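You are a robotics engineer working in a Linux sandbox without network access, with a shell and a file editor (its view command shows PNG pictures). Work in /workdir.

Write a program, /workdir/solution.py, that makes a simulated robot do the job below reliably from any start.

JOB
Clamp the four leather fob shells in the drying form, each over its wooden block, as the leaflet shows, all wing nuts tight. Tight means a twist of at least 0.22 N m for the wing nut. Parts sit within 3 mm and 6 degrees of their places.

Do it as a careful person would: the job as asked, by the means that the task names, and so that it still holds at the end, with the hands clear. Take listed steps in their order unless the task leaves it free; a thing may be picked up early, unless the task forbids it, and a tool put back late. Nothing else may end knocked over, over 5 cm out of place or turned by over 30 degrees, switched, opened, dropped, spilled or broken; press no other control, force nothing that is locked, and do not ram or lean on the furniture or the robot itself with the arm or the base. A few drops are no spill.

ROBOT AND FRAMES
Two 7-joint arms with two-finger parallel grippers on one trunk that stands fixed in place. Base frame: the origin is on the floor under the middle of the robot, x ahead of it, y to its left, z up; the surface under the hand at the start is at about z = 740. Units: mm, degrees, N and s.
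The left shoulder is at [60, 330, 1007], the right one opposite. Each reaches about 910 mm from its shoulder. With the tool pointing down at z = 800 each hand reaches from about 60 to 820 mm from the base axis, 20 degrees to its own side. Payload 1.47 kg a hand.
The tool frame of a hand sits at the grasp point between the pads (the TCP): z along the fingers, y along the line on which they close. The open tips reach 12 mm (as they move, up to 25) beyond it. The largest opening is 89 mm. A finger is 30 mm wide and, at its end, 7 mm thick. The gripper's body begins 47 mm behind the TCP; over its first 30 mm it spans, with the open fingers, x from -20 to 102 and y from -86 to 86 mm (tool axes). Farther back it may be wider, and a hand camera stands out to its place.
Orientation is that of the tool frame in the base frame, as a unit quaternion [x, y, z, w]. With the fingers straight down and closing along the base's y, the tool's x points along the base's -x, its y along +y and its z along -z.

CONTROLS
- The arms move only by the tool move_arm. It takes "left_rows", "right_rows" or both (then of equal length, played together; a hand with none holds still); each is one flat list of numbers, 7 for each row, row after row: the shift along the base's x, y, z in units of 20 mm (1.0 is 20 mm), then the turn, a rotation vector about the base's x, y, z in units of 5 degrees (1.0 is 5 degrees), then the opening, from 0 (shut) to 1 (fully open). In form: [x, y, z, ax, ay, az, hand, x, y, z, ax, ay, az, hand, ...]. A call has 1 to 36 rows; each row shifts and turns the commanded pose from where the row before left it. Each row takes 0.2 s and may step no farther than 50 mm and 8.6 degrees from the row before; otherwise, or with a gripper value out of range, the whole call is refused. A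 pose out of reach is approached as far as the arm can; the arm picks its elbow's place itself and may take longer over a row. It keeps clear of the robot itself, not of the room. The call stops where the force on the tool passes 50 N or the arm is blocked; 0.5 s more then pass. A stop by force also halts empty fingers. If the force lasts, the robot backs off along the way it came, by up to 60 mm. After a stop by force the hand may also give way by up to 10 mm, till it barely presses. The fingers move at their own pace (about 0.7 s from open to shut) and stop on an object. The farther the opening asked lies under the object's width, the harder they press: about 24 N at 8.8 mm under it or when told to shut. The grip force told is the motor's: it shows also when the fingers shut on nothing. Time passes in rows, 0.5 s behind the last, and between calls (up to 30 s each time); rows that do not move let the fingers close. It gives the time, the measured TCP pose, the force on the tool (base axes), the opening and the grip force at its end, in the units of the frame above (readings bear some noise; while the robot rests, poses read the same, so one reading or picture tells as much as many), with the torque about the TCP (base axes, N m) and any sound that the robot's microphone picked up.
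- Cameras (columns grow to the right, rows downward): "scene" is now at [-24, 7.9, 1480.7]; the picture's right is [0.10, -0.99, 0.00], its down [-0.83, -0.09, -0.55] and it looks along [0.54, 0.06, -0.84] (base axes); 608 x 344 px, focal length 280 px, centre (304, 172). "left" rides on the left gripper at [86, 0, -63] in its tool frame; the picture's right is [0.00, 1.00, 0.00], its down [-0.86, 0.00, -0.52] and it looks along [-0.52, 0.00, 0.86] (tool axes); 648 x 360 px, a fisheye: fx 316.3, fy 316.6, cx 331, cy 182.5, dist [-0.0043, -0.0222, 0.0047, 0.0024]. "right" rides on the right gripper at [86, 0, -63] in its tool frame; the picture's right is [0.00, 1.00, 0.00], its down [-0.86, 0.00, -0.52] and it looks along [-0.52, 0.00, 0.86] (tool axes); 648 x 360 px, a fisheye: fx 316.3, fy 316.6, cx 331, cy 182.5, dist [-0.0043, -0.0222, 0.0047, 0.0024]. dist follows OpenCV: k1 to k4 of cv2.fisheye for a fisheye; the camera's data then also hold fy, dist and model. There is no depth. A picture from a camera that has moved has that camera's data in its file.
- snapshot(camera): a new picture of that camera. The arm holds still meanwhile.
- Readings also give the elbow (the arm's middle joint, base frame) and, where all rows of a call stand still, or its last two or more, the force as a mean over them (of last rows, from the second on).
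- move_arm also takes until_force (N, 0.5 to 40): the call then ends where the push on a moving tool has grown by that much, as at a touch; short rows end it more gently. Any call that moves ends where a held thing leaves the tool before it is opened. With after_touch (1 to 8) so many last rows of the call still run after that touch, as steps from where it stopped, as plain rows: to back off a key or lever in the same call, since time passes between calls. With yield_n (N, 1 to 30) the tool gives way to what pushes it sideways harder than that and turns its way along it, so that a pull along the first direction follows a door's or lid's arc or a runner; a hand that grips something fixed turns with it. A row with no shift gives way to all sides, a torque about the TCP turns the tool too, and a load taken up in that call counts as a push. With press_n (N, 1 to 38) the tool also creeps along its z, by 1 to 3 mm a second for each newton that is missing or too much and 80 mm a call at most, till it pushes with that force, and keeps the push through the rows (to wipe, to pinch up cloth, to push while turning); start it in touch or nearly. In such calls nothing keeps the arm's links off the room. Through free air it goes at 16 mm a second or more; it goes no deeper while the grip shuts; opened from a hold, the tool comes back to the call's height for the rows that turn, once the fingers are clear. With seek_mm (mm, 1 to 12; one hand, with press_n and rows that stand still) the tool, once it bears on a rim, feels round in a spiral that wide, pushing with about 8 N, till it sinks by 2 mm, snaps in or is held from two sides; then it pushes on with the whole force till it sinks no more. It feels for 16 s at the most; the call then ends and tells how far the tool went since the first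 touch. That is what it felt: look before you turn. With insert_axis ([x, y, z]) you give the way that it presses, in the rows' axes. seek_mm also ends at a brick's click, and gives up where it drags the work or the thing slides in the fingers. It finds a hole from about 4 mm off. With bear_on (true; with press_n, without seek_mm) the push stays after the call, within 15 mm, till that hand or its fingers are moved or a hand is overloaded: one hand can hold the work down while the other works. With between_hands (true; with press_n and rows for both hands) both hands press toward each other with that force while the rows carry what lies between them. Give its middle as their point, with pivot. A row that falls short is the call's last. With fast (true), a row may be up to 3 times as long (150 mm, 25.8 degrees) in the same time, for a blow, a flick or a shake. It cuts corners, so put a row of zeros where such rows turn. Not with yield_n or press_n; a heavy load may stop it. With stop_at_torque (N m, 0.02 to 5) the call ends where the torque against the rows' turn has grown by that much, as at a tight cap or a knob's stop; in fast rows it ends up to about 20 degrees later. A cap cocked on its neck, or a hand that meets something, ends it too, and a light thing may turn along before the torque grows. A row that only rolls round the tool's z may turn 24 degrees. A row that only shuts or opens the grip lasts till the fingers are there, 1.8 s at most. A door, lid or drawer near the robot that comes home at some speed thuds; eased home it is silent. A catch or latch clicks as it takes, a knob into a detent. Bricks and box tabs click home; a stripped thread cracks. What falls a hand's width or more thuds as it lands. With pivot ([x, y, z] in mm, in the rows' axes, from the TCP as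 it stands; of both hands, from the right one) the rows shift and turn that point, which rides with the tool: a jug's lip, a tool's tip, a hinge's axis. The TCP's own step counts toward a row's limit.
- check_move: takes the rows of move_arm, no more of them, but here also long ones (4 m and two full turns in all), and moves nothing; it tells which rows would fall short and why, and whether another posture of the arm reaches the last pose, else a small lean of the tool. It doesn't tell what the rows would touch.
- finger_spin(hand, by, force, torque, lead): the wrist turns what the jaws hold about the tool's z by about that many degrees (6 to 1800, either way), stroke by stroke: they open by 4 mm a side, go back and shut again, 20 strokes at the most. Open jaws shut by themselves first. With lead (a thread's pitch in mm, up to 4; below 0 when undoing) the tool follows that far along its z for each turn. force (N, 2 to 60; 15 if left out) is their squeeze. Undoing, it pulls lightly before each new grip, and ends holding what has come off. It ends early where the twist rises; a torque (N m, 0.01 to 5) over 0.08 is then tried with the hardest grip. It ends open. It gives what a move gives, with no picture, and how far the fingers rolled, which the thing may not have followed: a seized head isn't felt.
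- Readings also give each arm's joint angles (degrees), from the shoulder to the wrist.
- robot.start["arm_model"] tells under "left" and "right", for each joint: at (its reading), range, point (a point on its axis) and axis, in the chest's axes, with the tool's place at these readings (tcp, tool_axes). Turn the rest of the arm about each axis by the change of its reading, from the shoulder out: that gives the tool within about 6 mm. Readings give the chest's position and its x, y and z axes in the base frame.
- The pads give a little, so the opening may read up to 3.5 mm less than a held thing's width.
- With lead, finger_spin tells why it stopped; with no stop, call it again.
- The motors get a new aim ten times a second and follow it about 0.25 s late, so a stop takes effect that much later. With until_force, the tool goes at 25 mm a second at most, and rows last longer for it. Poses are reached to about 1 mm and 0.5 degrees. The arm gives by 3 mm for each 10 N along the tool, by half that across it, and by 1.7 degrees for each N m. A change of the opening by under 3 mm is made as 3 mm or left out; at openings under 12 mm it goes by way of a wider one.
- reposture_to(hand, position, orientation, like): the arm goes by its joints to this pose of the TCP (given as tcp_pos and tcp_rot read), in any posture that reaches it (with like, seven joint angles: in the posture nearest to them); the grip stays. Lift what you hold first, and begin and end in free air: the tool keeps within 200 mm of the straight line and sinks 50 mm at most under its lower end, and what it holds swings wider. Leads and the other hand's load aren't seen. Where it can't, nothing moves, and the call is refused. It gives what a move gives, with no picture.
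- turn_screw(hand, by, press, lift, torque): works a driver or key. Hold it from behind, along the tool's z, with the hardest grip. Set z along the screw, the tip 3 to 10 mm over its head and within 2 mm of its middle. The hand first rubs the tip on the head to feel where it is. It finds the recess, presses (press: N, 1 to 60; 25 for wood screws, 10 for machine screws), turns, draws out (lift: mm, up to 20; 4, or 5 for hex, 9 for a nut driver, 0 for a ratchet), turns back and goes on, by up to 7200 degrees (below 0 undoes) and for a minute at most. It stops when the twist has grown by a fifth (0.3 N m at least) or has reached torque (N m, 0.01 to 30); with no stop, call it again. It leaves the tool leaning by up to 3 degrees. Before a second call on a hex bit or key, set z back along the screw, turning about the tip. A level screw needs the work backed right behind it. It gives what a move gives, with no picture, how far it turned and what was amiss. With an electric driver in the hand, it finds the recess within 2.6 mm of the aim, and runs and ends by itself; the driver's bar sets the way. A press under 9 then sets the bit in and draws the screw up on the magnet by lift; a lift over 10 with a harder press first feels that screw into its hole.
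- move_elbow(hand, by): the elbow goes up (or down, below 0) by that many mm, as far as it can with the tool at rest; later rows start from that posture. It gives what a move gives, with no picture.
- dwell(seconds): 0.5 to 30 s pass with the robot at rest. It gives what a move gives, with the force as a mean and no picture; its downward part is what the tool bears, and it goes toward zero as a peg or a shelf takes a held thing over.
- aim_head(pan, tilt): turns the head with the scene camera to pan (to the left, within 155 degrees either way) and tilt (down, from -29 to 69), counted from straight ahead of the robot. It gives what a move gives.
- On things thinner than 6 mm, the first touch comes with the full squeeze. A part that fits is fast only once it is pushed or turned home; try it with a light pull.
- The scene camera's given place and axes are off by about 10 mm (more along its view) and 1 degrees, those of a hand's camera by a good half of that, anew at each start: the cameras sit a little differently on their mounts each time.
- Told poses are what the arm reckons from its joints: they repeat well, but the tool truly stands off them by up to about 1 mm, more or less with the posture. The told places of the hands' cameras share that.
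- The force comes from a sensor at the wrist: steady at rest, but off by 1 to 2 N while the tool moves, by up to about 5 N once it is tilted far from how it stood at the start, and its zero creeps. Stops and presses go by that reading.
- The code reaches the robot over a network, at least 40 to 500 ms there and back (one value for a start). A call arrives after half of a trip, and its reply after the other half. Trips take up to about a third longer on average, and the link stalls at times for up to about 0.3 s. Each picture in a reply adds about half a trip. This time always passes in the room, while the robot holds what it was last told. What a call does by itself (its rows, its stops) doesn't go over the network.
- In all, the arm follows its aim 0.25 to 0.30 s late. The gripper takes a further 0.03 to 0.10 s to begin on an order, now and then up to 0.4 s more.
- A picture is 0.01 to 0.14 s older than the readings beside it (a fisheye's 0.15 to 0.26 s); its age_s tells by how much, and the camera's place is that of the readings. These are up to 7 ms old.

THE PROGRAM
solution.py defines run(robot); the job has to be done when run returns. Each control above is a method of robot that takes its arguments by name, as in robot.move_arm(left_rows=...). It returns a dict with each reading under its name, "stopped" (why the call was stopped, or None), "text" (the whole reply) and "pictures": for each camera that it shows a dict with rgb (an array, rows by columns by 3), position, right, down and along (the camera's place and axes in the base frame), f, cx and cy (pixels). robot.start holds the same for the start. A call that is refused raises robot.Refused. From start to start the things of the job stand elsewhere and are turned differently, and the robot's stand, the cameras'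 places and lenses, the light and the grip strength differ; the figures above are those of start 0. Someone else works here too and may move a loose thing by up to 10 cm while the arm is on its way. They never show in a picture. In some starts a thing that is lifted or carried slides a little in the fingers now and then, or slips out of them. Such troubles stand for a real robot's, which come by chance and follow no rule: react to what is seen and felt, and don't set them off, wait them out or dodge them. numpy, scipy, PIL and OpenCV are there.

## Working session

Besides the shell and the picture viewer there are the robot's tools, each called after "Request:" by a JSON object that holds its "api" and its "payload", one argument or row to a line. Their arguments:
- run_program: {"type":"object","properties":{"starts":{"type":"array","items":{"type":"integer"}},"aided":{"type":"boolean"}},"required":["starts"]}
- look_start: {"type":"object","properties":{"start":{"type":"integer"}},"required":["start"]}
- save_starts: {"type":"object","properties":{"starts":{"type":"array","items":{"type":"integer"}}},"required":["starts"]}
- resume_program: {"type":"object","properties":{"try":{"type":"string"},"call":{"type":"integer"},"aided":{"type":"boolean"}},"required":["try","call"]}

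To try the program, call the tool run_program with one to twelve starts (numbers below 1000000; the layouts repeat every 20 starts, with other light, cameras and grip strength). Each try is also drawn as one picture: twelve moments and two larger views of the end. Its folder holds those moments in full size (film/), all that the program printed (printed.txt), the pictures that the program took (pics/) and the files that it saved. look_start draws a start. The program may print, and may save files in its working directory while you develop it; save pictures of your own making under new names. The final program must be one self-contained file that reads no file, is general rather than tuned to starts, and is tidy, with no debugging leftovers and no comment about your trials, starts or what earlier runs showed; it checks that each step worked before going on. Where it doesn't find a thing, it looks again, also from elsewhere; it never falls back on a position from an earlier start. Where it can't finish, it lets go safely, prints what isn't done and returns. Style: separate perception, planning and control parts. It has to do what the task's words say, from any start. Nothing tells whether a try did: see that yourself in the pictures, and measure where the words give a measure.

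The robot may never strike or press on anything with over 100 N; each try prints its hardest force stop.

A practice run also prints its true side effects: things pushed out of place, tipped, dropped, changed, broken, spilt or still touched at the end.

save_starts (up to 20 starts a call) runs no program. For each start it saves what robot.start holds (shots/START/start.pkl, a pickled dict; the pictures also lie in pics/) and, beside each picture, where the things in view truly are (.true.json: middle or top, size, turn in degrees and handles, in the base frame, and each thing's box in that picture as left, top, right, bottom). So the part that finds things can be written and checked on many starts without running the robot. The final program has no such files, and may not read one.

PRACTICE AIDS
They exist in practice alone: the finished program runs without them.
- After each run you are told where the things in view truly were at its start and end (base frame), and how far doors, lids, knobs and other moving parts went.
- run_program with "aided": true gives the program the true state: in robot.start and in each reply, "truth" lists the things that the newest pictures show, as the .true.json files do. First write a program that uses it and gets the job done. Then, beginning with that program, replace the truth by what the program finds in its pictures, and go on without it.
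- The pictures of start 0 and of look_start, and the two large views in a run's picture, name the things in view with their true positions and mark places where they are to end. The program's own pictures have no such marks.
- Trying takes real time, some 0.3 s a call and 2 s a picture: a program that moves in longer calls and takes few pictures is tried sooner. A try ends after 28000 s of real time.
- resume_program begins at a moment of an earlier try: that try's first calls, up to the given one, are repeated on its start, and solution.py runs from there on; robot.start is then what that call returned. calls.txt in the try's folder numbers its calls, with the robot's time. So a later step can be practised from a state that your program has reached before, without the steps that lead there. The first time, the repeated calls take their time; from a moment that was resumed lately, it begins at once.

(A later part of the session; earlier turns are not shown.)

Request:
{"api": "run_program", "payload": {
  "starts": [21,22,23,24,25,26,27,28,29,30,31,32],
  "aided": true
}}

```text
start 21: the program ran to its end; ended at 84 s after 41 calls; force stops 0; side effects: none; picture: runs/009_start21/film.png
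truly, at the start (base frame, mm): drying form base middle [479.0, -104.0, 762.0], turned -86.0 degrees; oval form block middle [344.0, 160.0, 753.0], turned 84.0 degrees; square form block middle [280.0, 101.0, 752.0], turned -82.0 degrees; square form block middle [420.0, 121.0, 753.0], turned 32.0 degrees; oval form block middle [538.0, 115.0, 752.0], turned 178.0 degrees; oval leather shell middle [416.0, 275.0, 755.0], turned 90.0 degrees; square leather shell middle [489.0, 275.0, 755.0], turned -90.0 degrees; square leather shell middle [343.0, 275.0, 755.0], turned -90.0 degrees; oval leather shell middle [269.0, 241.0, 755.0], turned 91.0 degrees; clamp frame middle [285.0, -88.0, 759.0], turned -94.0 degrees; brass washer middle [284.0, -340.0, 756.0], turned 90.0 degrees; brass washer middle [348.0, -340.0, 756.0], turned 90.0 degrees; brass washer middle [412.0, -340.0, 756.0], turned 90.0 degrees; brass washer middle [476.0, -340.0, 756.0], turned 90.0 degrees; wing nut middle [396.0, -518.0, 748.0], turned -151.0 degrees; wing nut middle [348.0, -410.0, 757.0], turned 82.0 degrees
truly, at the end (base frame, mm): drying form base middle [479.0, -104.0, 762.0], turned -86.0 degrees; oval form block middle [344.0, 160.0, 753.0], turned 84.0 degrees; square form block middle [280.0, 101.0, 752.0], turned -82.0 degrees; square form block middle [420.0, 121.0, 753.0], turned 32.0 degrees; oval form block middle [538.0, 115.0, 752.0], turned 178.0 degrees; oval leather shell middle [416.0, 275.0, 755.0], turned 90.0 degrees; square leather shell middle [489.0, 275.0, 755.0], turned -90.0 degrees; square leather shell middle [343.0, 275.0, 755.0], turned -90.0 degrees; oval leather shell middle [269.0, 241.0, 755.0], turned 91.0 degrees; clamp frame middle [285.0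, -88.0, 759.0], turned -94.0 degrees; brass washer middle [284.0, -340.0, 756.0], turned 90.0 degrees; brass washer middle [348.0, -340.0, 756.0], turned 90.0 degrees; brass washer middle [412.0, -340.0, 756.0], turned 90.0 degrees; brass washer middle [476.0, -340.0, 756.0], turned 90.0 degrees; wing nut middle [396.0, -518.0, 748.0], turned -151.0 degrees; wing nut middle [348.0, -410.0, 757.0], turned 82.0 degrees
start 1798739050.1640012
[ 483.4   83.7 1031.5] [ 416.2 -336.2 1081.4] [  20.5    2.1    9.8  103.9   -0.4   74.  -149.5] [-65.1 -38.8  44.9 119.7  26.2  89.9 152.6] [-3.3, 60.7]
[9.9] right park p [ 251.7 -369.1 1032. ] face 80.0 gap 88.8 grip 0.0 F [0.1 0.  0. ] T [0.   0.01 0.  ] q7 -53.1 None 
[13.7] left park p [ 248.9  399.4 1030. ] face -79.9 gap 88.8 grip 0.0 F [ 0.2 -0.1 -0.1] T [0.02 0.02 0.01] q7 -93.8 None 
[-121.1, -520.0, 1148.1] [115.1, 300.1, 1298.0]
calib [284.48 -88.6  741.48] -93.01673947769585 0.8876222946361378 [ 2.53  4.61  2.5  -0.08  0.4  -1.09]
[36.9] left base p [464.49 -92.18 960.59] face 140.3 gap 88.8 grip 0.1 F [-0.2  0.   0. ] T [ 0.   -0.02  0.  ] q7 -161.6 None 
[46.5] left survey p [428.17   4.45 972.36] face 89.8 gap 88.8 grip 0.0 F [-0.2  0.2 -0.3] T [-0.03 -0.03  0.  ] q7 143.8 None 
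[48.5] left survey p [428.74 153.71 973.92] face 90.2 gap 88.8 grip 0.0 F [0.  0.  0.1] T [-0.01  0.    0.01] q7 128.6 None 
[50.4] left survey p [429.07 304.01 973.88] face 90.1 gap 88.8 grip 0.1 F [0.  0.  0.1] T [-0.01  0.    0.01] q7 111.2 None 
calib [284.13 -88.32 739.19] -93.9244230133242 0.9617033345280285 [ 3.74 -1.4   3.43 -0.4  -0.31  0.42]
[72.2] right base p [ 466.56 -114.35  960.46] face -139.8 gap 88.8 grip 0.1 F [ 0.4 -0.4  0. ] T [ 0.07  0.06 -0.02] q7 168.9 None 
[79.3] right survey p [ 380.16 -245.8   972.24] face 90.0 gap 88.8 grip 0.0 F [-0.2  1.3  0.5] T [-0.22 -0.02 -0.01] q7 -54.4 None 
[81.1] right survey p [ 378.13 -397.04  973.84] face 89.9 gap 88.8 grip 0.0 F [-0.5  1.4  0.5] T [-0.22 -0.07 -0.02] q7 -71.2 None 
[82.4] right survey p [ 379.52 -422.27  973.54] face 90.0 gap 88.8 grip 0.1 F [-0.1  1.6  0.6] T [-0.26 -0.02 -0.01] q7 -74.4 None 
end 1798739152.6867254 102.52272439002991

start 22: the program ran to its end; ended at 80 s after 40 calls; force stops 0; side effects: none; picture: runs/009_start22/film.png
truly, at the start (base frame, mm): drying form base middle [476.0, 31.0, 762.0], turned -84.0 degrees; oval form block middle [398.0, 295.0, 753.0], turned 99.0 degrees; square form block middle [233.0, 320.0, 753.0], turned -124.0 degrees; square form block middle [332.0, 242.0, 751.0], turned 169.0 degrees; oval form block middle [488.0, 246.0, 752.0], turned 114.0 degrees; oval leather shell middle [416.0, 425.0, 755.0], turned 90.0 degrees; square leather shell middle [514.0, 446.0, 755.0], turned 95.0 degrees; square leather shell middle [343.0, 425.0, 755.0], turned -90.0 degrees; oval leather shell middle [270.0, 425.0, 755.0], turned -90.0 degrees; clamp frame middle [288.0, 44.0, 759.0], turned -83.0 degrees; brass washer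 middle [284.0, -190.0, 756.0], turned 90.0 degrees; brass washer middle [348.0, -190.0, 756.0], turned 90.0 degrees; brass washer middle [412.0, -190.0, 756.0], turned 90.0 degrees; brass washer middle [476.0, -190.0, 756.0], turned 90.0 degrees; wing nut middle [488.0, -271.0, 754.0], turned 75.0 degrees; wing nut middle [348.0, -260.0, 757.0], turned 82.0 degrees
truly, at the end (base frame, mm): drying form base middle [476.0, 31.0, 762.0], turned -84.0 degrees; oval form block middle [398.0, 295.0, 753.0], turned 99.0 degrees; square form block middle [233.0, 320.0, 753.0], turned -124.0 degrees; square form block middle [332.0, 242.0, 751.0], turned 169.0 degrees; oval form block middle [488.0, 246.0, 752.0], turned 114.0 degrees; oval leather shell middle [416.0, 425.0, 755.0], turned 90.0 degrees; square leather shell middle [514.0, 446.0, 755.0], turned 95.0 degrees; square leather shell middle [343.0, 425.0, 755.0], turned -90.0 degrees; oval leather shell middle [270.0, 425.0, 755.0], turned -90.0 degrees; clamp frame middle [288.0, 44.0, 759.0], turned -83.0 degrees; brass washer middle [284.0, -190.0, 756.0], turned 90.0 degrees; brass washer middle [348.0, -190.0, 756.0], turned 90.0 degrees; brass washer middle [412.0, -190.0, 756.0], turned 90.0 degrees; brass washer middle [476.0, -190.0, 756.0], turned 90.0 degrees; wing nut middle [488.0, -271.0, 754.0], turned 75.0 degrees; wing nut middle [348.0, -260.0, 757.0], turned 82.0 degrees
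start 1798738993.1503756
[ 419.3  196.  1025.9] [ 436.9 -153.3 1011.1] [  38.5  -19.1  -15.6  125.7   -5.3   72.8 -154.7] [  83.2  -19.9  -51.3  121.6  -16.2   71.8 -141.1] [6.3, 61.0]
[5.2] right park p [ 316.  -292.3 1028.7] face 115.6 gap 88.9 grip 0.1 F [-0.2 -0.1  0. ] T [ 0.02 -0.03  0.  ] q7 -86.5 stopped in row 11 (right hand): the arm was blocked (forearm on something outside); the commanded pose is now the measured one 
[8.9] left park p [ 250.4  400.5 1029.3] face -79.9 gap 88.9 grip 0.0 F [-0.1  0.  -0.1] T [ 0.   -0.01  0.  ] q7 -86.1 None 
[-66.8, -477.9, 1232.1] [31.2, 371.1, 1299.9]
calib [288.22  43.71 740.32] -84.05211429299658 0.9495384381018344 [-0.11 -5.55  1.8   0.1   0.16  0.52]
[27.7] left base p [464.05  41.91 960.9 ] face 140.1 gap 88.9 grip 0.0 F [ 0.2  0.2 -0.1] T [-0.04  0.04  0.  ] q7 175.2 None 
[30.8] left survey p [425.77 139.13 973.23] face 89.6 gap 88.9 grip 0.0 F [ 0.2  0.  -0.2] T [ 0.02  0.04 -0.01] q7 130.7 None 
[34.0] left survey p [426.38 287.83 973.97] face 90.2 gap 88.9 grip 0.0 F [-0.3 -0.2 -0.4] T [ 0.05 -0.02 -0.02] q7 117.0 None 
[36.4] left survey p [425.8  438.61 973.26] face 90.1 gap 88.9 grip 0.0 F [ 0.1 -0.3 -0.1] T [ 0.06  0.03 -0.01] q7 100.6 None 
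calib [287.99  43.33 739.66] -83.08992644622538 0.975162632693723 [ 2.22  2.25  0.23  0.21  0.15 -0.11]
[67.7] right base p [463.79  20.67 959.45] face -139.8 gap 88.9 grip 0.2 F [ 0.3 -0.1 -0.5] T [ 0.01  0.06 -0.01] q7 -175.4 None 
[72.6] right survey p [ 375.75 -111.31  973.87] face 89.9 gap 88.9 grip 0.2 F [-0.6  1.1  0.5] T [-0.19 -0.09 -0.03] q7 -77.0 None 
[75.0] right survey p [ 375.56 -260.96  973.56] face 90.0 gap 88.9 grip 0.1 F [-0.5  1.1  0.6] T [-0.18 -0.07 -0.03] q7 -94.2 None 
[77.5] right survey p [ 375.71 -411.77  973.87] face 89.9 gap 88.9 grip 0.1 F [-0.3  1.   0.4] T [-0.16 -0.05 -0.02] q7 -112.6 None 
end 1798739100.141509 106.99113368988037

start 23: the program ran to its end; ended at 76 s after 39 calls; force stops 0; side effects: none; picture: runs/009_start23/film.png
truly, at the start (base frame, mm): drying form base middle [590.0, 53.0, 762.0], turned -89.0 degrees; oval form block middle [457.0, 236.0, 751.0], turned 171.0 degrees; square form block middle [424.0, 320.0, 753.0], turned -20.0 degrees; square form block middle [525.0, 306.0, 753.0], turned -85.0 degrees; oval form block middle [593.0, 284.0, 753.0], turned 152.0 degrees; oval leather shell middle [518.0, 421.0, 755.0], turned 93.0 degrees; square leather shell middle [715.0, 415.0, 749.0], turned 8.0 degrees; square leather shell middle [445.0, 417.0, 755.0], turned -87.0 degrees; oval leather shell middle [373.0, 413.0, 755.0], turned -87.0 degrees; clamp frame middle [381.0, 60.0, 759.0], turned -84.0 degrees; brass washer middle [384.0, -190.0, 756.0], turned 90.0 degrees; brass washer middle [448.0, -190.0, 756.0], turned 90.0 degrees; brass washer middle [512.0, -190.0, 756.0], turned 90.0 degrees; brass washer middle [576.0, -190.0, 756.0], turned 90.0 degrees;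 wing nut middle [440.0, -343.0, 748.0], turned -121.0 degrees; wing nut middle [448.0, -260.0, 757.0], turned 82.0 degrees
truly, at the end (base frame, mm): drying form base middle [590.0, 53.0, 762.0], turned -89.0 degrees; oval form block middle [457.0, 236.0, 751.0], turned 171.0 degrees; square form block middle [424.0, 320.0, 753.0], turned -20.0 degrees; square form block middle [525.0, 306.0, 753.0], turned -85.0 degrees; oval form block middle [593.0, 284.0, 753.0], turned 152.0 degrees; oval leather shell middle [518.0, 421.0, 755.0], turned 93.0 degrees; square leather shell middle [715.0, 415.0, 749.0], turned 8.0 degrees; square leather shell middle [445.0, 417.0, 755.0], turned -87.0 degrees; oval leather shell middle [373.0, 413.0, 755.0], turned -87.0 degrees; clamp frame middle [381.0, 60.0, 759.0], turned -84.0 degrees; brass washer middle [384.0, -190.0, 756.0], turned 90.0 degrees; brass washer middle [448.0, -190.0, 756.0], turned 90.0 degrees; brass washer middle [512.0, -190.0, 756.0], turned 90.0 degrees; brass washer middle [576.0, -190.0, 756.0], turned 90.0 degrees; wing nut middle [440.0, -343.0, 748.0], turned -121.0 degrees; wing nut middle [448.0, -260.0, 757.0], turned 82.0 degrees
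start 1798739023.6209333
[ 424.   185.8 1043.4] [ 444.8 -127.5 1060.7] [  39.   -17.8  -15.1  121.8   -4.6   75.3 -154.1] [  46.7   -9.2  -17.4  111.    -2.9   77.8 -149.9] [10.9, 55.5]
[6.0] right park p [ 248.9 -369.8 1029.7] face 79.9 gap 88.8 grip 0.0 F [-0.1  0.1 -0.3] T [-0.02 -0.01  0.  ] q7 -76.6 None 
[9.8] left park p [ 249.8  400.8 1030.3] face -80.2 gap 88.8 grip 0.0 F [0.  0.1 0.2] T [-0.02 -0.01  0.01] q7 -86.0 None 
[-168.1, -380.0, 1191.0] [37.0, 365.9, 1301.2]
calib [381.47  59.   740.33] -83.64167628002892 0.9681707618460496 [-0.37 -1.48 -1.22 -0.17 -0.08 -0.2 ]
[28.2] left base p [576.72  62.88 960.74] face 139.5 gap 88.8 grip 0.1 F [ 0.   0.  -0.2] T [0.   0.01 0.  ] q7 169.9 None 
[31.2] left survey p [540.24 161.02 974.14] face 90.1 gap 88.8 grip 0.1 F [-0.3  0.2  0. ] T [-0.02 -0.04 -0.04] q7 123.1 None 
[34.3] left survey p [540.13 309.87 973.48] face 90.0 gap 88.8 grip 0.0 F [-0.3  0.   0.6] T [-0.03 -0.05 -0.03] q7 107.9 None 
[36.6] left survey p [539.6  460.38 973.35] face 89.9 gap 88.8 grip 0.0 F [-0.2  0.3  0.1] T [-0.05 -0.03 -0.03] q7 91.1 None 
calib [381.54  59.26 740.46] -82.95062954767856 0.9468493043484096 [ 0.98  0.21  2.79  0.06  0.59 -0.53]
[61.2] right base p [563.79  41.7  957.42] face -136.2 gap 88.8 grip 0.1 F [-0.3 -0.2 -0.6] T [ 0.02 -0.01 -0.01] q7 171.2 None 
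[68.5] right survey p [488.96 -88.45 973.21] face 89.7 gap 88.8 grip 0.0 F [-0.2  0.2 -0.1] T [-0.02 -0.02  0.  ] q7 -77.3 None 
[70.9] right survey p [ 489.65 -239.85  973.73] face 89.9 gap 88.8 grip 0.1 F [-0.2  0.1 -0.1] T [-0.01 -0.02 -0.01] q7 -94.7 None 
[73.2] right survey p [ 489.77 -389.78  973.19] face 90.1 gap 88.8 grip 0.1 F [ 0.   0.4 -0.1] T [-0.05 -0.01  0.  ] q7 -112.7 None 
end 1798739120.7177985 97.09686541557312

start 24: the program ran to its end; ended at 74 s after 39 calls; force stops 0; side effects: none; picture: runs/009_start24/film.png
truly, at the start (base frame, mm): drying form base middle [629.0, 103.0, 762.0], turned -94.0 degrees; oval form block middle [559.0, 289.0, 750.0], turned -180.0 degrees; square form block middle [577.0, 389.0, 753.0], turned -44.0 degrees; square form block middle [502.0, 336.0, 753.0], turned 90.0 degrees; oval form block middle [657.0, 392.0, 753.0], turned 68.0 degrees; oval leather shell middle [566.0, 475.0, 755.0], turned 90.0 degrees; square leather shell middle [707.0, 494.0, 752.0], turned 12.0 degrees; square leather shell middle [493.0, 475.0, 755.0], turned -90.0 degrees; oval leather shell middle [578.0, 635.0, 749.0], turned 74.0 degrees; clamp frame middle [430.0, 96.0, 759.0], turned -93.0 degrees; brass washer middle [434.0, -140.0, 756.0], turned 90.0 degrees; brass washer middle [498.0, -140.0, 756.0], turned 90.0 degrees; brass washer middle [562.0, -140.0, 756.0], turned 90.0 degrees; brass washer middle [626.0, -140.0, 756.0], turned 90.0 degrees; wing nut middle [450.0, -299.0, 748.0], turned 63.0 degrees; wing nut middle [498.0, -210.0, 757.0], turned 82.0 degrees
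truly, at the end (base frame, mm): drying form base middle [629.0, 103.0, 762.0], turned -94.0 degrees; oval form block middle [559.0, 289.0, 750.0], turned -180.0 degrees; square form block middle [577.0, 389.0, 753.0], turned -44.0 degrees; square form block middle [502.0, 336.0, 753.0], turned 90.0 degrees; oval form block middle [657.0, 392.0, 753.0], turned 68.0 degrees; oval leather shell middle [566.0, 475.0, 755.0], turned 90.0 degrees; square leather shell middle [707.0, 494.0, 752.0], turned 12.0 degrees; square leather shell middle [493.0, 475.0, 755.0], turned -90.0 degrees; oval leather shell middle [578.0, 635.0, 749.0], turned 74.0 degrees; clamp frame middle [430.0, 96.0, 759.0], turned -93.0 degrees; brass washer middle [434.0, -140.0, 756.0], turned 90.0 degrees; brass washer middle [498.0, -140.0, 756.0], turned 90.0 degrees; brass washer middle [562.0, -140.0, 756.0], turned 90.0 degrees; brass washer middle [626.0, -140.0, 756.0], turned 90.0 degrees; wing nut middle [450.0, -299.0, 748.0], turned 63.0 degrees; wing nut middle [498.0, -210.0, 757.0], turned 82.0 degrees
start 1798738991.4710393
[ 413.6  338.  1049.8] [ 447.8 -115.9 1050.3] [  66.   -43.1  -47.8  125.1  -30.5   87.3 -151.3] [  36.2   -7.1   -6.8  111.    -1.    76.1 -150. ] [15.6, 54.3]
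[6.4] right park p [ 250.2 -369.5 1028.9] face 80.0 gap 88.7 grip 0.1 F [0.3 0.2 0. ] T [-0.04  0.04  0.  ] q7 -81.5 None 
[10.2] left park p [ 249.4  400.  1029.9] face -80.0 gap 88.7 grip 0.0 F [0.  0.1 0.2] T [0. 0. 0.] q7 -92.9 None 
[-167.2, -348.8, 1197.8] [-11.0, 384.2, 1291.0]
calib [430.26  95.67 740.63] -92.67337438181012 0.9616987314554665 [ 3.7   4.   -1.6   0.26  0.3  -0.05]
[27.9] left base p [617.29 113.77 960.53] face 139.8 gap 88.7 grip 0.1 F [ 0.  -0.3 -0.4] T [ 0.05  0.01 -0.01] q7 164.2 None 
[30.8] left survey p [578.97 210.5  974.08] face 90.0 gap 88.7 grip 0.1 F [ 0.1 -0.4 -0.2] T [0.07 0.01 0.  ] q7 117.0 None 
[33.3] left survey p [578.21 360.56 973.74] face 90.1 gap 88.7 grip 0.0 F [ 0.1 -0.2 -0.1] T [0.03 0.   0.01] q7 102.0 None 
[35.7] left survey p [579.55 510.41 973.53] face 90.0 gap 88.7 grip 0.0 F [ 0.1 -0.4 -0.3] T [0.08 0.02 0.01] q7 85.3 None 
calib [429.56  96.55 738.84] -92.46150451312768 0.9757519206803 [-3.38  0.28 -1.16 -0.18  0.65 -0.11]
[60.0] right base p [547.95  91.8  949.04] face -118.4 gap 88.7 grip 0.0 F [-1.2 -0.2  0. ] T [ 0.01 -0.15  0.03] q7 156.3 None 
[66.9] right survey p [529.72 -38.69 975.35] face 90.0 gap 88.7 grip 0.0 F [ 0.8 -0.7  0.1] T [0.08 0.12 0.02] q7 -72.6 None 
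[69.2] right survey p [ 528.8  -189.95  972.67] face 89.8 gap 88.7 grip 0.2 F [ 0.5 -0.5 -0.2] T [0.08 0.08 0.03] q7 -90.6 None 
[71.5] right survey p [ 528.9  -339.46  974.26] face 90.2 gap 88.7 grip 0.1 F [ 0.3 -0.5 -0.1] T [0.07 0.05 0.01] q7 -107.7 None 
end 1798739088.640321 97.16928195953369

start 25: the program ran to its end; ended at 75 s after 39 calls; force stops 0; side effects: none; picture: runs/009_start25/film.png
truly, at the start (base frame, mm): drying form base middle [679.0, -20.0, 762.0], turned -97.0 degrees; oval form block middle [551.0, 196.0, 753.0], turned 34.0 degrees; square form block middle [452.0, 142.0, 751.0], turned 143.0 degrees; square form block middle [634.0, 181.0, 753.0], turned -149.0 degrees; oval form block middle [721.0, 226.0, 753.0], turned 34.0 degrees; oval leather shell middle [616.0, 325.0, 755.0], turned 90.0 degrees; square leather shell middle [728.0, 322.0, 755.0], turned -75.0 degrees; square leather shell middle [543.0, 325.0, 755.0], turned -90.0 degrees; oval leather shell middle [428.0, 339.0, 754.0], turned 35.0 degrees; clamp frame middle [488.0, -33.0, 759.0], turned -94.0 degrees; brass washer middle [484.0, -290.0, 756.0], turned 90.0 degrees; brass washer middle [548.0, -290.0, 756.0], turned 90.0 degrees; brass washer middle [612.0, -290.0, 756.0], turned 90.0 degrees; brass washer middle [676.0, -290.0, 756.0], turned 90.0 degrees; wing nut middle [438.0, -370.0, 747.0], turned -55.0 degrees; wing nut middle [548.0, -360.0, 757.0], turned 82.0 degrees
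truly, at the end (base frame, mm): drying form base middle [679.0, -20.0, 762.0], turned -97.0 degrees; oval form block middle [551.0, 196.0, 753.0], turned 34.0 degrees; square form block middle [452.0, 142.0, 751.0], turned 143.0 degrees; square form block middle [634.0, 181.0, 753.0], turned -149.0 degrees; oval form block middle [721.0, 226.0, 753.0], turned 34.0 degrees; oval leather shell middle [616.0, 325.0, 755.0], turned 90.0 degrees; square leather shell middle [728.0, 322.0, 755.0], turned -75.0 degrees; square leather shell middle [543.0, 325.0, 755.0], turned -90.0 degrees; oval leather shell middle [428.0, 339.0, 754.0], turned 35.0 degrees; clamp frame middle [488.0, -33.0, 759.0], turned -94.0 degrees; brass washer middle [484.0, -290.0, 756.0], turned 90.0 degrees; brass washer middle [548.0, -290.0, 756.0], turned 90.0 degrees; brass washer middle [612.0, -290.0, 756.0], turned 90.0 degrees; brass washer middle [676.0, -290.0, 756.0], turned 90.0 degrees; wing nut middle [438.0, -370.0, 747.0], turned -55.0 degrees; wing nut middle [548.0, -360.0, 757.0], turned 82.0 degrees
start 1798739020.0633943
[444.9 129.6 986.6] [ 425.6 -182.2 1050.4] [  41.4   -7.7  -13.2  121.9   -2.    65.5 -150.6] [  83.1  -28.1  -49.1  119.4  -21.3   80.5 -138.8] [0.6, 51.1]
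[6.1] right park p [ 249.9 -370.7 1029.2] face 80.0 gap 88.8 grip 0.0 F [ 0.   0.1 -0.1] T [-0.03  0.    0.01] q7 -70.7 None 
[9.9] left park p [ 249.   400.2 1030.3] face -80.2 gap 88.8 grip 0.0 F [ 0.7 -0.2 -0.3] T [0.04 0.1  0.  ] q7 -84.1 None 
[-162.0, -418.0, 1185.0] [75.9, 331.9, 1304.0]
calib [487.97 -33.21 741.16] -94.58999075521595 0.9469240994888267 [  7.31  -3.09 -10.49  -0.42  -0.23   1.09]
[28.6] left base p [603.1  -15.93 950.25] face 121.9 gap 88.8 grip 0.2 F [ 0.5  0.1 -0.1] T [-0.01  0.07  0.02] q7 150.5 None 
[31.1] left survey p [628.69  87.05 974.2 ] face 89.9 gap 88.8 grip 0.1 F [0.3 0.  0. ] T [0.01 0.04 0.02] q7 110.2 None 
[33.4] left survey p [629.2  238.26 972.9 ] face 90.3 gap 88.8 grip 0.0 F [ 0.4  0.1 -0.4] T [0.01 0.07 0.02] q7 100.1 None 
[35.7] left survey p [629.47 387.13 974.06] face 89.8 gap 88.8 grip 0.1 F [ 0.9  0.1 -0.3] T [0.01 0.12 0.05] q7 86.7 None 
calib [486.91 -32.77 739.69] -93.6237875592239 0.9721170022476127 [-0.61  5.75  1.47  0.82  0.11 -0.27]
[60.0] right base p [623.24 -32.11 953.49] face -129.2 gap 88.8 grip 0.2 F [-0.5  0.   0.3] T [ 0.01 -0.08  0.02] q7 150.7 None 
[67.3] right survey p [ 579.98 -161.65  974.93] face 90.1 gap 88.8 grip 0.0 F [0.2 0.2 0. ] T [-0.04  0.03  0.01] q7 -91.2 None 
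[69.6] right survey p [ 578.75 -313.16  972.76] face 90.1 gap 88.8 grip 0.0 F [ 0.3  0.2 -0.1] T [-0.03  0.02  0.02] q7 -107.6 None 
[71.7] right survey p [ 578.94 -423.07  973.77] face 89.9 gap 88.8 grip 0.1 F [0.4 0.  0.3] T [-0.02  0.05  0.02] q7 -120.0 None 
end 1798739114.5777028 94.51430869102478

start 26: the program ran to its end; ended at 75 s after 40 calls; force stops 0; side effects: none; picture: runs/009_start26/film.png
truly, at the start (base frame, mm): drying form base middle [513.0, 63.0, 762.0], turned -87.0 degrees; oval form block middle [387.0, 285.0, 753.0], turned -167.0 degrees; square form block middle [586.0, 325.0, 752.0], turned -78.0 degrees; square form block middle [466.0, 310.0, 753.0], turned -88.0 degrees; oval form block middle [618.0, 250.0, 747.0], turned 95.0 degrees; oval leather shell middle [466.0, 425.0, 755.0], turned 90.0 degrees; square leather shell middle [595.0, 416.0, 753.0], turned 93.0 degrees; square leather shell middle [393.0, 425.0, 755.0], turned -90.0 degrees; oval leather shell middle [266.0, 459.0, 753.0], turned -136.0 degrees; clamp frame middle [324.0, 70.0, 759.0], turned -94.0 degrees; brass washer middle [334.0, -190.0, 756.0], turned 90.0 degrees; brass washer middle [398.0, -190.0, 756.0], turned 90.0 degrees; brass washer middle [462.0, -190.0, 756.0], turned 90.0 degrees; brass washer middle [526.0, -190.0, 756.0], turned 90.0 degrees; wing nut middle [513.0, -292.0, 754.0], turned 30.0 degrees; wing nut middle [398.0, -260.0, 757.0], turned 82.0 degrees
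truly, at the end (base frame, mm): drying form base middle [513.0, 63.0, 762.0], turned -87.0 degrees; oval form block middle [387.0, 285.0, 753.0], turned -167.0 degrees; square form block middle [586.0, 325.0, 752.0], turned -78.0 degrees; square form block middle [466.0, 310.0, 753.0], turned -88.0 degrees; oval form block middle [618.0, 250.0, 747.0], turned 95.0 degrees; oval leather shell middle [466.0, 425.0, 755.0], turned 90.0 degrees; square leather shell middle [595.0, 416.0, 753.0], turned 93.0 degrees; square leather shell middle [393.0, 425.0, 755.0], turned -90.0 degrees; oval leather shell middle [266.0, 459.0, 753.0], turned -136.0 degrees; clamp frame middle [324.0, 70.0, 759.0], turned -94.0 degrees; brass washer middle [334.0, -190.0, 756.0], turned 90.0 degrees; brass washer middle [398.0, -190.0, 756.0], turned 90.0 degrees; brass washer middle [462.0, -190.0, 756.0], turned 90.0 degrees; brass washer middle [526.0, -190.0, 756.0], turned 90.0 degrees; wing nut middle [513.0, -292.0, 754.0], turned 30.0 degrees; wing nut middle [398.0, -260.0, 757.0], turned 82.0 degrees
start 1798739052.0491953
[ 393.5  243.2 1073.5] [ 445.4 -126.  1053.1] [  35.4  -27.3  -16.1  124.2   -7.4   82.3 -158. ] [  43.    -8.8  -13.9  112.    -2.2   76.5 -150.3] [8.6, 57.8]
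[5.6] right park p [ 249.9 -370.4 1029.9] face 80.2 gap 88.9 grip 0.0 F [ 0.2  0.3 -0.1] T [-0.04  0.03  0.  ] q7 -78.7 None 
[9.3] left park p [ 250.5  399.9 1030.5] face -79.8 gap 88.9 grip 0.0 F [ 0.2  0.2 -0.1] T [-0.03  0.03  0.  ] q7 -87.5 None 
[-167.0, -368.7, 1195.0] [-4.2, 393.9, 1290.7]
calib [324.21  71.05 740.79] -93.59783608591661 0.9476270437872352 [-4.41  3.15 -4.38  0.64  0.64 -0.86]
[26.7] left base p [500.97  74.28 960.45] face 140.1 gap 88.9 grip 0.0 F [ 0.9 -1.2 -0.3] T [ 0.18  0.14 -0.02] q7 175.3 None 
[29.4] left survey p [463.59 170.77 973.17] face 89.9 gap 88.9 grip 0.1 F [-0.3 -0.6 -0.4] T [ 0.1  -0.03 -0.02] q7 125.2 None 
[31.5] left survey p [462.71 320.79 973.37] face 90.2 gap 88.9 grip 0.0 F [-0.4 -0.4 -0.2] T [ 0.06 -0.04 -0.02] q7 107.9 None 
[33.6] left survey p [462.62 470.2  973.73] face 90.0 gap 88.9 grip 0.1 F [-0.2 -0.5  0. ] T [ 0.07 -0.03 -0.02] q7 90.3 None 
calib [325.51  71.16 740.02] -93.10103838085523 0.9420825116176696 [ 2.61  6.15  7.81 -0.25  0.79 -0.2 ]
[63.9] right base p [499.87  51.37 960.12] face -140.2 gap 88.9 grip 0.2 F [ 0.1  0.3 -0.1] T [-0.04  0.02  0.01] q7 -173.1 None 
[68.6] right survey p [412.78 -79.36 973.89] face 89.9 gap 88.9 grip 0.0 F [-0.7  0.3  0.3] T [-0.06 -0.09 -0.02] q7 -74.7 None 
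[70.7] right survey p [ 413.28 -229.79  973.68] face 90.1 gap 88.9 grip 0.0 F [-0.1  0.   0.1] T [ 0.   -0.02  0.  ] q7 -92.7 None 
[72.8] right survey p [ 412.76 -379.25  973.1 ] face 90.1 gap 88.9 grip 0.0 F [-0.1  0.1  0.1] T [-0.02 -0.02  0.  ] q7 -110.6 None 
end 1798739144.9536045 92.90440940856934

start 27: the program ran to its end; ended at 77 s after 39 calls; force stops 0; side effects: none; picture: runs/009_start27/film.png
truly, at the start (base frame, mm): drying form base middle [591.0, 46.0, 762.0], turned -95.0 degrees; oval form block middle [446.0, 270.0, 753.0], turned -113.0 degrees; square form block middle [332.0, 222.0, 747.0], turned 166.0 degrees; square form block middle [503.0, 260.0, 753.0], turned 92.0 degrees; oval form block middle [762.0, 386.0, 747.0], turned -58.0 degrees; oval leather shell middle [517.0, 425.0, 755.0], turned 90.0 degrees; square leather shell middle [635.0, 299.0, 754.0], turned 110.0 degrees; square leather shell middle [444.0, 425.0, 755.0], turned -90.0 degrees; oval leather shell middle [324.0, 423.0, 754.0], turned 46.0 degrees; clamp frame middle [399.0, 54.0, 759.0], turned -87.0 degrees; brass washer middle [384.0, -190.0, 756.0], turned 90.0 degrees; brass washer middle [448.0, -190.0, 756.0], turned 90.0 degrees; brass washer middle [512.0, -190.0, 756.0], turned 90.0 degrees; brass washer middle [576.0, -190.0, 756.0], turned 90.0 degrees; wing nut middle [330.0, -160.0, 748.0], turned 8.0 degrees; wing nut middle [448.0, -260.0, 757.0], turned 82.0 degrees
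truly, at the end (base frame, mm): drying form base middle [591.0, 46.0, 762.0], turned -95.0 degrees; oval form block middle [446.0, 270.0, 753.0], turned -113.0 degrees; square form block middle [332.0, 222.0, 747.0], turned 166.0 degrees; square form block middle [503.0, 260.0, 753.0], turned 92.0 degrees; oval form block middle [762.0, 386.0, 747.0], turned -58.0 degrees; oval leather shell middle [517.0, 425.0, 755.0], turned 90.0 degrees; square leather shell middle [635.0, 299.0, 754.0], turned 110.0 degrees; square leather shell middle [444.0, 425.0, 755.0], turned -90.0 degrees; oval leather shell middle [324.0, 423.0, 754.0], turned 46.0 degrees; clamp frame middle [399.0, 54.0, 759.0], turned -87.0 degrees; brass washer middle [384.0, -190.0, 756.0], turned 90.0 degrees; brass washer middle [448.0, -190.0, 756.0], turned 90.0 degrees; brass washer middle [512.0, -190.0, 756.0], turned 90.0 degrees; brass washer middle [576.0, -190.0, 756.0], turned 90.0 degrees; wing nut middle [330.0, -160.0, 748.0], turned 8.0 degrees; wing nut middle [448.0, -260.0, 757.0], turned 82.0 degrees
start 1798739055.492649
[ 414.6  204.8 1089.7] [ 442.6 -136.5 1040.7] [  53.9  -22.7  -27.4  116.3  -10.3   84.3 -150.7] [  55.2  -10.9  -26.   115.3   -4.9   74.7 -149. ] [15.3, 54.7]
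[6.2] right park p [ 250.  -370.1 1030.1] face 80.0 gap 88.7 grip 0.0 F [ 0.  -0.3  0.2] T [0.05 0.01 0.  ] q7 -73.2 None 
[10.1] left park p [ 248.8  399.5 1029.6] face -79.9 gap 88.7 grip 0.1 F [ 0.  -0.1  0.1] T [0.01 0.   0.01] q7 -92.0 None 
[-163.8, -401.9, 1189.2] [20.1, 361.1, 1300.0]
calib [397.76  54.32 740.32] -88.04812900229594 0.9763302023140918 [ 2.3  -2.5  -0.49  0.57  0.3   0.74]
[28.7] left base p [577.86  56.52 960.9 ] face 139.9 gap 88.7 grip 0.1 F [-0.1  0.3  0. ] T [-0.05 -0.01  0.01] q7 171.0 None 
[31.7] left survey p [541.46 153.87 973.62] face 90.2 gap 88.7 grip 0.1 F [-0.1 -0.2  0. ] T [ 0.01 -0.02  0.  ] q7 124.1 None 
[34.1] left survey p [540.54 304.16 973.03] face 90.3 gap 88.7 grip 0.1 F [-0.2 -0.1  0.4] T [ 0.   -0.02  0.  ] q7 108.9 None 
[36.4] left survey p [540.36 453.38 973.68] face 89.8 gap 88.7 grip 0.1 F [0.  0.  0.2] T [-0.01  0.01  0.01] q7 92.0 None 
calib [399.36  53.21 740.66] -87.31566620161338 0.9744651749114197 [ 1.87  1.51 -3.53  0.31  0.09  0.27]
[61.7] right base p [566.8   35.7  957.49] face -136.9 gap 88.7 grip 0.0 F [ 0.4 -0.7 -0.5] T [ 0.08  0.09 -0.05] q7 167.7 None 
[69.0] right survey p [492.73 -97.5  975.01] face 90.3 gap 88.7 grip 0.0 F [-0.2  0.   0.4] T [-0.03 -0.02  0.  ] q7 -78.8 None 
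[71.4] right survey p [ 490.33 -246.62  973.35] face 90.0 gap 88.7 grip 0.0 F [-0.2  0.4  0.2] T [-0.06 -0.03 -0.01] q7 -93.2 None 
[74.1] right survey p [ 490.99 -396.28  973.45] face 89.9 gap 88.7 grip 0.0 F [-0.2 -0.1  0.1] T [ 0.01 -0.02  0.  ] q7 -112.5 None 
end 1798739150.8599477 95.36729884147644

start 28: the program ran to its end; ended at 67 s after 39 calls; force stops 0; side effects: none; picture: runs/009_start28/film.png
truly, at the start (base frame, mm): drying form base middle [592.0, 70.0, 762.0], turned -97.0 degrees; oval form block middle [444.0, 299.0, 753.0], turned 83.0 degrees; square form block middle [387.0, 236.0, 751.0], turned -22.0 degrees; square form block middle [530.0, 259.0, 753.0], turned 77.0 degrees; oval form block middle [637.0, 305.0, 752.0], turned 45.0 degrees; oval leather shell middle [518.0, 413.0, 755.0], turned 89.0 degrees; square leather shell middle [591.0, 413.0, 755.0], turned -91.0 degrees; square leather shell middle [445.0, 414.0, 755.0], turned -91.0 degrees; oval leather shell middle [322.0, 435.0, 753.0], turned 79.0 degrees; clamp frame middle [375.0, 68.0, 759.0], turned -94.0 degrees; brass washer middle [379.0, -197.0, 756.0], turned 92.0 degrees; brass washer middle [443.0, -195.0, 756.0], turned 92.0 degrees; brass washer middle [507.0, -193.0, 756.0], turned 92.0 degrees; brass washer middle [571.0, -191.0, 756.0], turned 92.0 degrees; wing nut middle [388.0, -119.0, 748.0], turned -71.0 degrees; wing nut middle [445.0, -265.0, 757.0], turned 84.0 degrees
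truly, at the end (base frame, mm): drying form base middle [592.0, 70.0, 762.0], turned -97.0 degrees; oval form block middle [444.0, 299.0, 753.0], turned 83.0 degrees; square form block middle [387.0, 236.0, 751.0], turned -22.0 degrees; square form block middle [530.0, 259.0, 753.0], turned 77.0 degrees; oval form block middle [637.0, 305.0, 752.0], turned 45.0 degrees; oval leather shell middle [518.0, 413.0, 755.0], turned 89.0 degrees; square leather shell middle [591.0, 413.0, 755.0], turned -91.0 degrees; square leather shell middle [445.0, 414.0, 755.0], turned -91.0 degrees; oval leather shell middle [322.0, 435.0, 753.0], turned 79.0 degrees; clamp frame middle [375.0, 68.0, 759.0], turned -94.0 degrees; brass washer middle [379.0, -197.0, 756.0], turned 92.0 degrees; brass washer middle [443.0, -195.0, 756.0], turned 92.0 degrees; brass washer middle [507.0, -193.0, 756.0], turned 92.0 degrees; brass washer middle [571.0, -191.0, 756.0], turned 92.0 degrees; wing nut middle [388.0, -119.0, 748.0], turned -71.0 degrees; wing nut middle [445.0, -265.0, 757.0], turned 84.0 degrees
start 1798739048.6683235
[442.8 263.7 989.6] [ 450.1 -109.6 1032.2] [  56.2  -22.2  -41.   129.4  -15.5   68.5 -156.7] [  30.    -6.    -0.5  112.8   -0.1   73.2 -150.4] [16.4, 56.1]
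[5.5] right park p [ 249.5 -369.2 1030. ] face 79.9 gap 88.8 grip 0.0 F [ 0.4  0.3 -0.1] T [-0.04  0.06  0.  ] q7 -85.2 None 
[9.1] left park p [ 250.8  400.1 1030.4] face -80.2 gap 88.8 grip 0.1 F [-0.3  0.3 -0.2] T [-0.04 -0.04  0.  ] q7 -84.1 None 
[-167.9, -325.0, 1198.9] [38.9, 384.1, 1298.9]
calib [375.14  68.01 738.89] -93.31746489098977 0.9310739296826639 [-1.79 -0.76 -8.03 -0.2  -0.07 -1.1 ]
[25.2] left base p [578.5   80.26 960.09] face 139.9 gap 88.8 grip 0.0 F [-0.3  0.1  0.2] T [-0.02 -0.05  0.01] q7 168.6 None 
[27.7] left survey p [541.71 178.35 973.58] face 90.2 gap 88.8 grip 0.1 F [-0.3 -0.2 -0.3] T [ 0.05 -0.04  0.  ] q7 121.7 None 
[29.5] left survey p [542.01 327.78 974.52] face 90.1 gap 88.8 grip 0.0 F [-0.4 -0.2  0.1] T [ 0.04 -0.05 -0.01] q7 106.0 None 
[31.6] left survey p [542.27 477.97 972.83] face 89.8 gap 88.8 grip 0.0 F [-0.3  0.   0.4] T [-0.01 -0.04 -0.01] q7 88.9 None 
calib [375.7   66.85 737.54] -95.92165971900037 0.9165367114257323 [ 2.21 -5.24 -7.73 -0.26 -0.76  1.21]
[53.9] right base p [554.79  58.19 955.31] face -133.0 gap 88.8 grip 0.0 F [ 0.2 -0.3 -0.2] T [0.04 0.03 0.  ] q7 170.0 None 
[60.7] right survey p [490.6  -72.06 973.8 ] face 90.0 gap 88.8 grip 0.0 F [ 0.6  0.  -0.1] T [0.   0.09 0.04] q7 -76.0 None 
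[62.6] right survey p [ 491.58 -222.45  973.36] face 89.9 gap 88.8 grip 0.0 F [ 0.5 -0.3  0. ] T [0.04 0.06 0.02] q7 -93.2 None 
[64.5] right survey p [ 492.09 -372.25  973.52] face 90.0 gap 88.8 grip 0.0 F [ 0.6  0.1 -0.1] T [0.   0.09 0.03] q7 -110.8 None 
end 1798739134.106913 85.43858981132507

start 29: the program ran to its end; ended at 78 s after 39 calls; force stops 0; side effects: none; picture: runs/009_start29/film.png
truly, at the start (base frame, mm): drying form base middle [543.0, 68.0, 762.0], turned -84.0 degrees; oval form block middle [382.0, 245.0, 752.0], turned -82.0 degrees; square form block middle [301.0, 278.0, 753.0], turned 174.0 degrees; square form block middle [478.0, 290.0, 753.0], turned 2.0 degrees; oval form block middle [568.0, 261.0, 753.0], turned 101.0 degrees; oval leather shell middle [466.0, 425.0, 755.0], turned 90.0 degrees; square leather shell middle [645.0, 369.0, 749.0], turned 62.0 degrees; square leather shell middle [393.0, 425.0, 755.0], turned -90.0 degrees; oval leather shell middle [293.0, 384.0, 755.0], turned 41.0 degrees; clamp frame middle [331.0, 48.0, 759.0], turned -89.0 degrees; brass washer middle [334.0, -190.0, 756.0], turned 90.0 degrees; brass washer middle [398.0, -190.0, 756.0], turned 90.0 degrees; brass washer middle [462.0, -190.0, 756.0], turned 90.0 degrees; brass washer middle [526.0, -190.0, 756.0], turned 90.0 degrees; wing nut middle [391.0, -370.0, 748.0], turned -118.0 degrees; wing nut middle [398.0, -260.0, 757.0], turned 82.0 degrees
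truly, at the end (base frame, mm): drying form base middle [543.0, 68.0, 762.0], turned -84.0 degrees; oval form block middle [382.0, 245.0, 752.0], turned -82.0 degrees; square form block middle [301.0, 278.0, 753.0], turned 174.0 degrees; square form block middle [478.0, 290.0, 753.0], turned 2.0 degrees; oval form block middle [568.0, 261.0, 753.0], turned 101.0 degrees; oval leather shell middle [466.0, 425.0, 755.0], turned 90.0 degrees; square leather shell middle [645.0, 369.0, 749.0], turned 62.0 degrees; square leather shell middle [393.0, 425.0, 755.0], turned -90.0 degrees; oval leather shell middle [293.0, 384.0, 755.0], turned 41.0 degrees; clamp frame middle [331.0, 48.0, 759.0], turned -89.0 degrees; brass washer middle [334.0, -190.0, 756.0], turned 90.0 degrees; brass washer middle [398.0, -190.0, 756.0], turned 90.0 degrees; brass washer middle [462.0, -190.0, 756.0], turned 90.0 degrees; brass washer middle [526.0, -190.0, 756.0], turned 90.0 degrees; wing nut middle [391.0, -370.0, 748.0], turned -118.0 degrees; wing nut middle [398.0, -260.0, 757.0], turned 82.0 degrees
start 1798738993.0976582
[ 414.8  205.  1038.6] [ 443.  -133.8 1026.3] [  38.2  -20.9  -15.9  125.1   -5.8   75.1 -155.3] [  54.5  -10.2  -25.3  117.    -4.7   72.4 -149. ] [0.3, 58.4]
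[5.9] right park p [ 250.3 -369.8 1030.2] face 80.0 gap 88.9 grip 0.0 F [-0.2  0.1 -0.1] T [ 0.   -0.03  0.  ] q7 -73.5 None 
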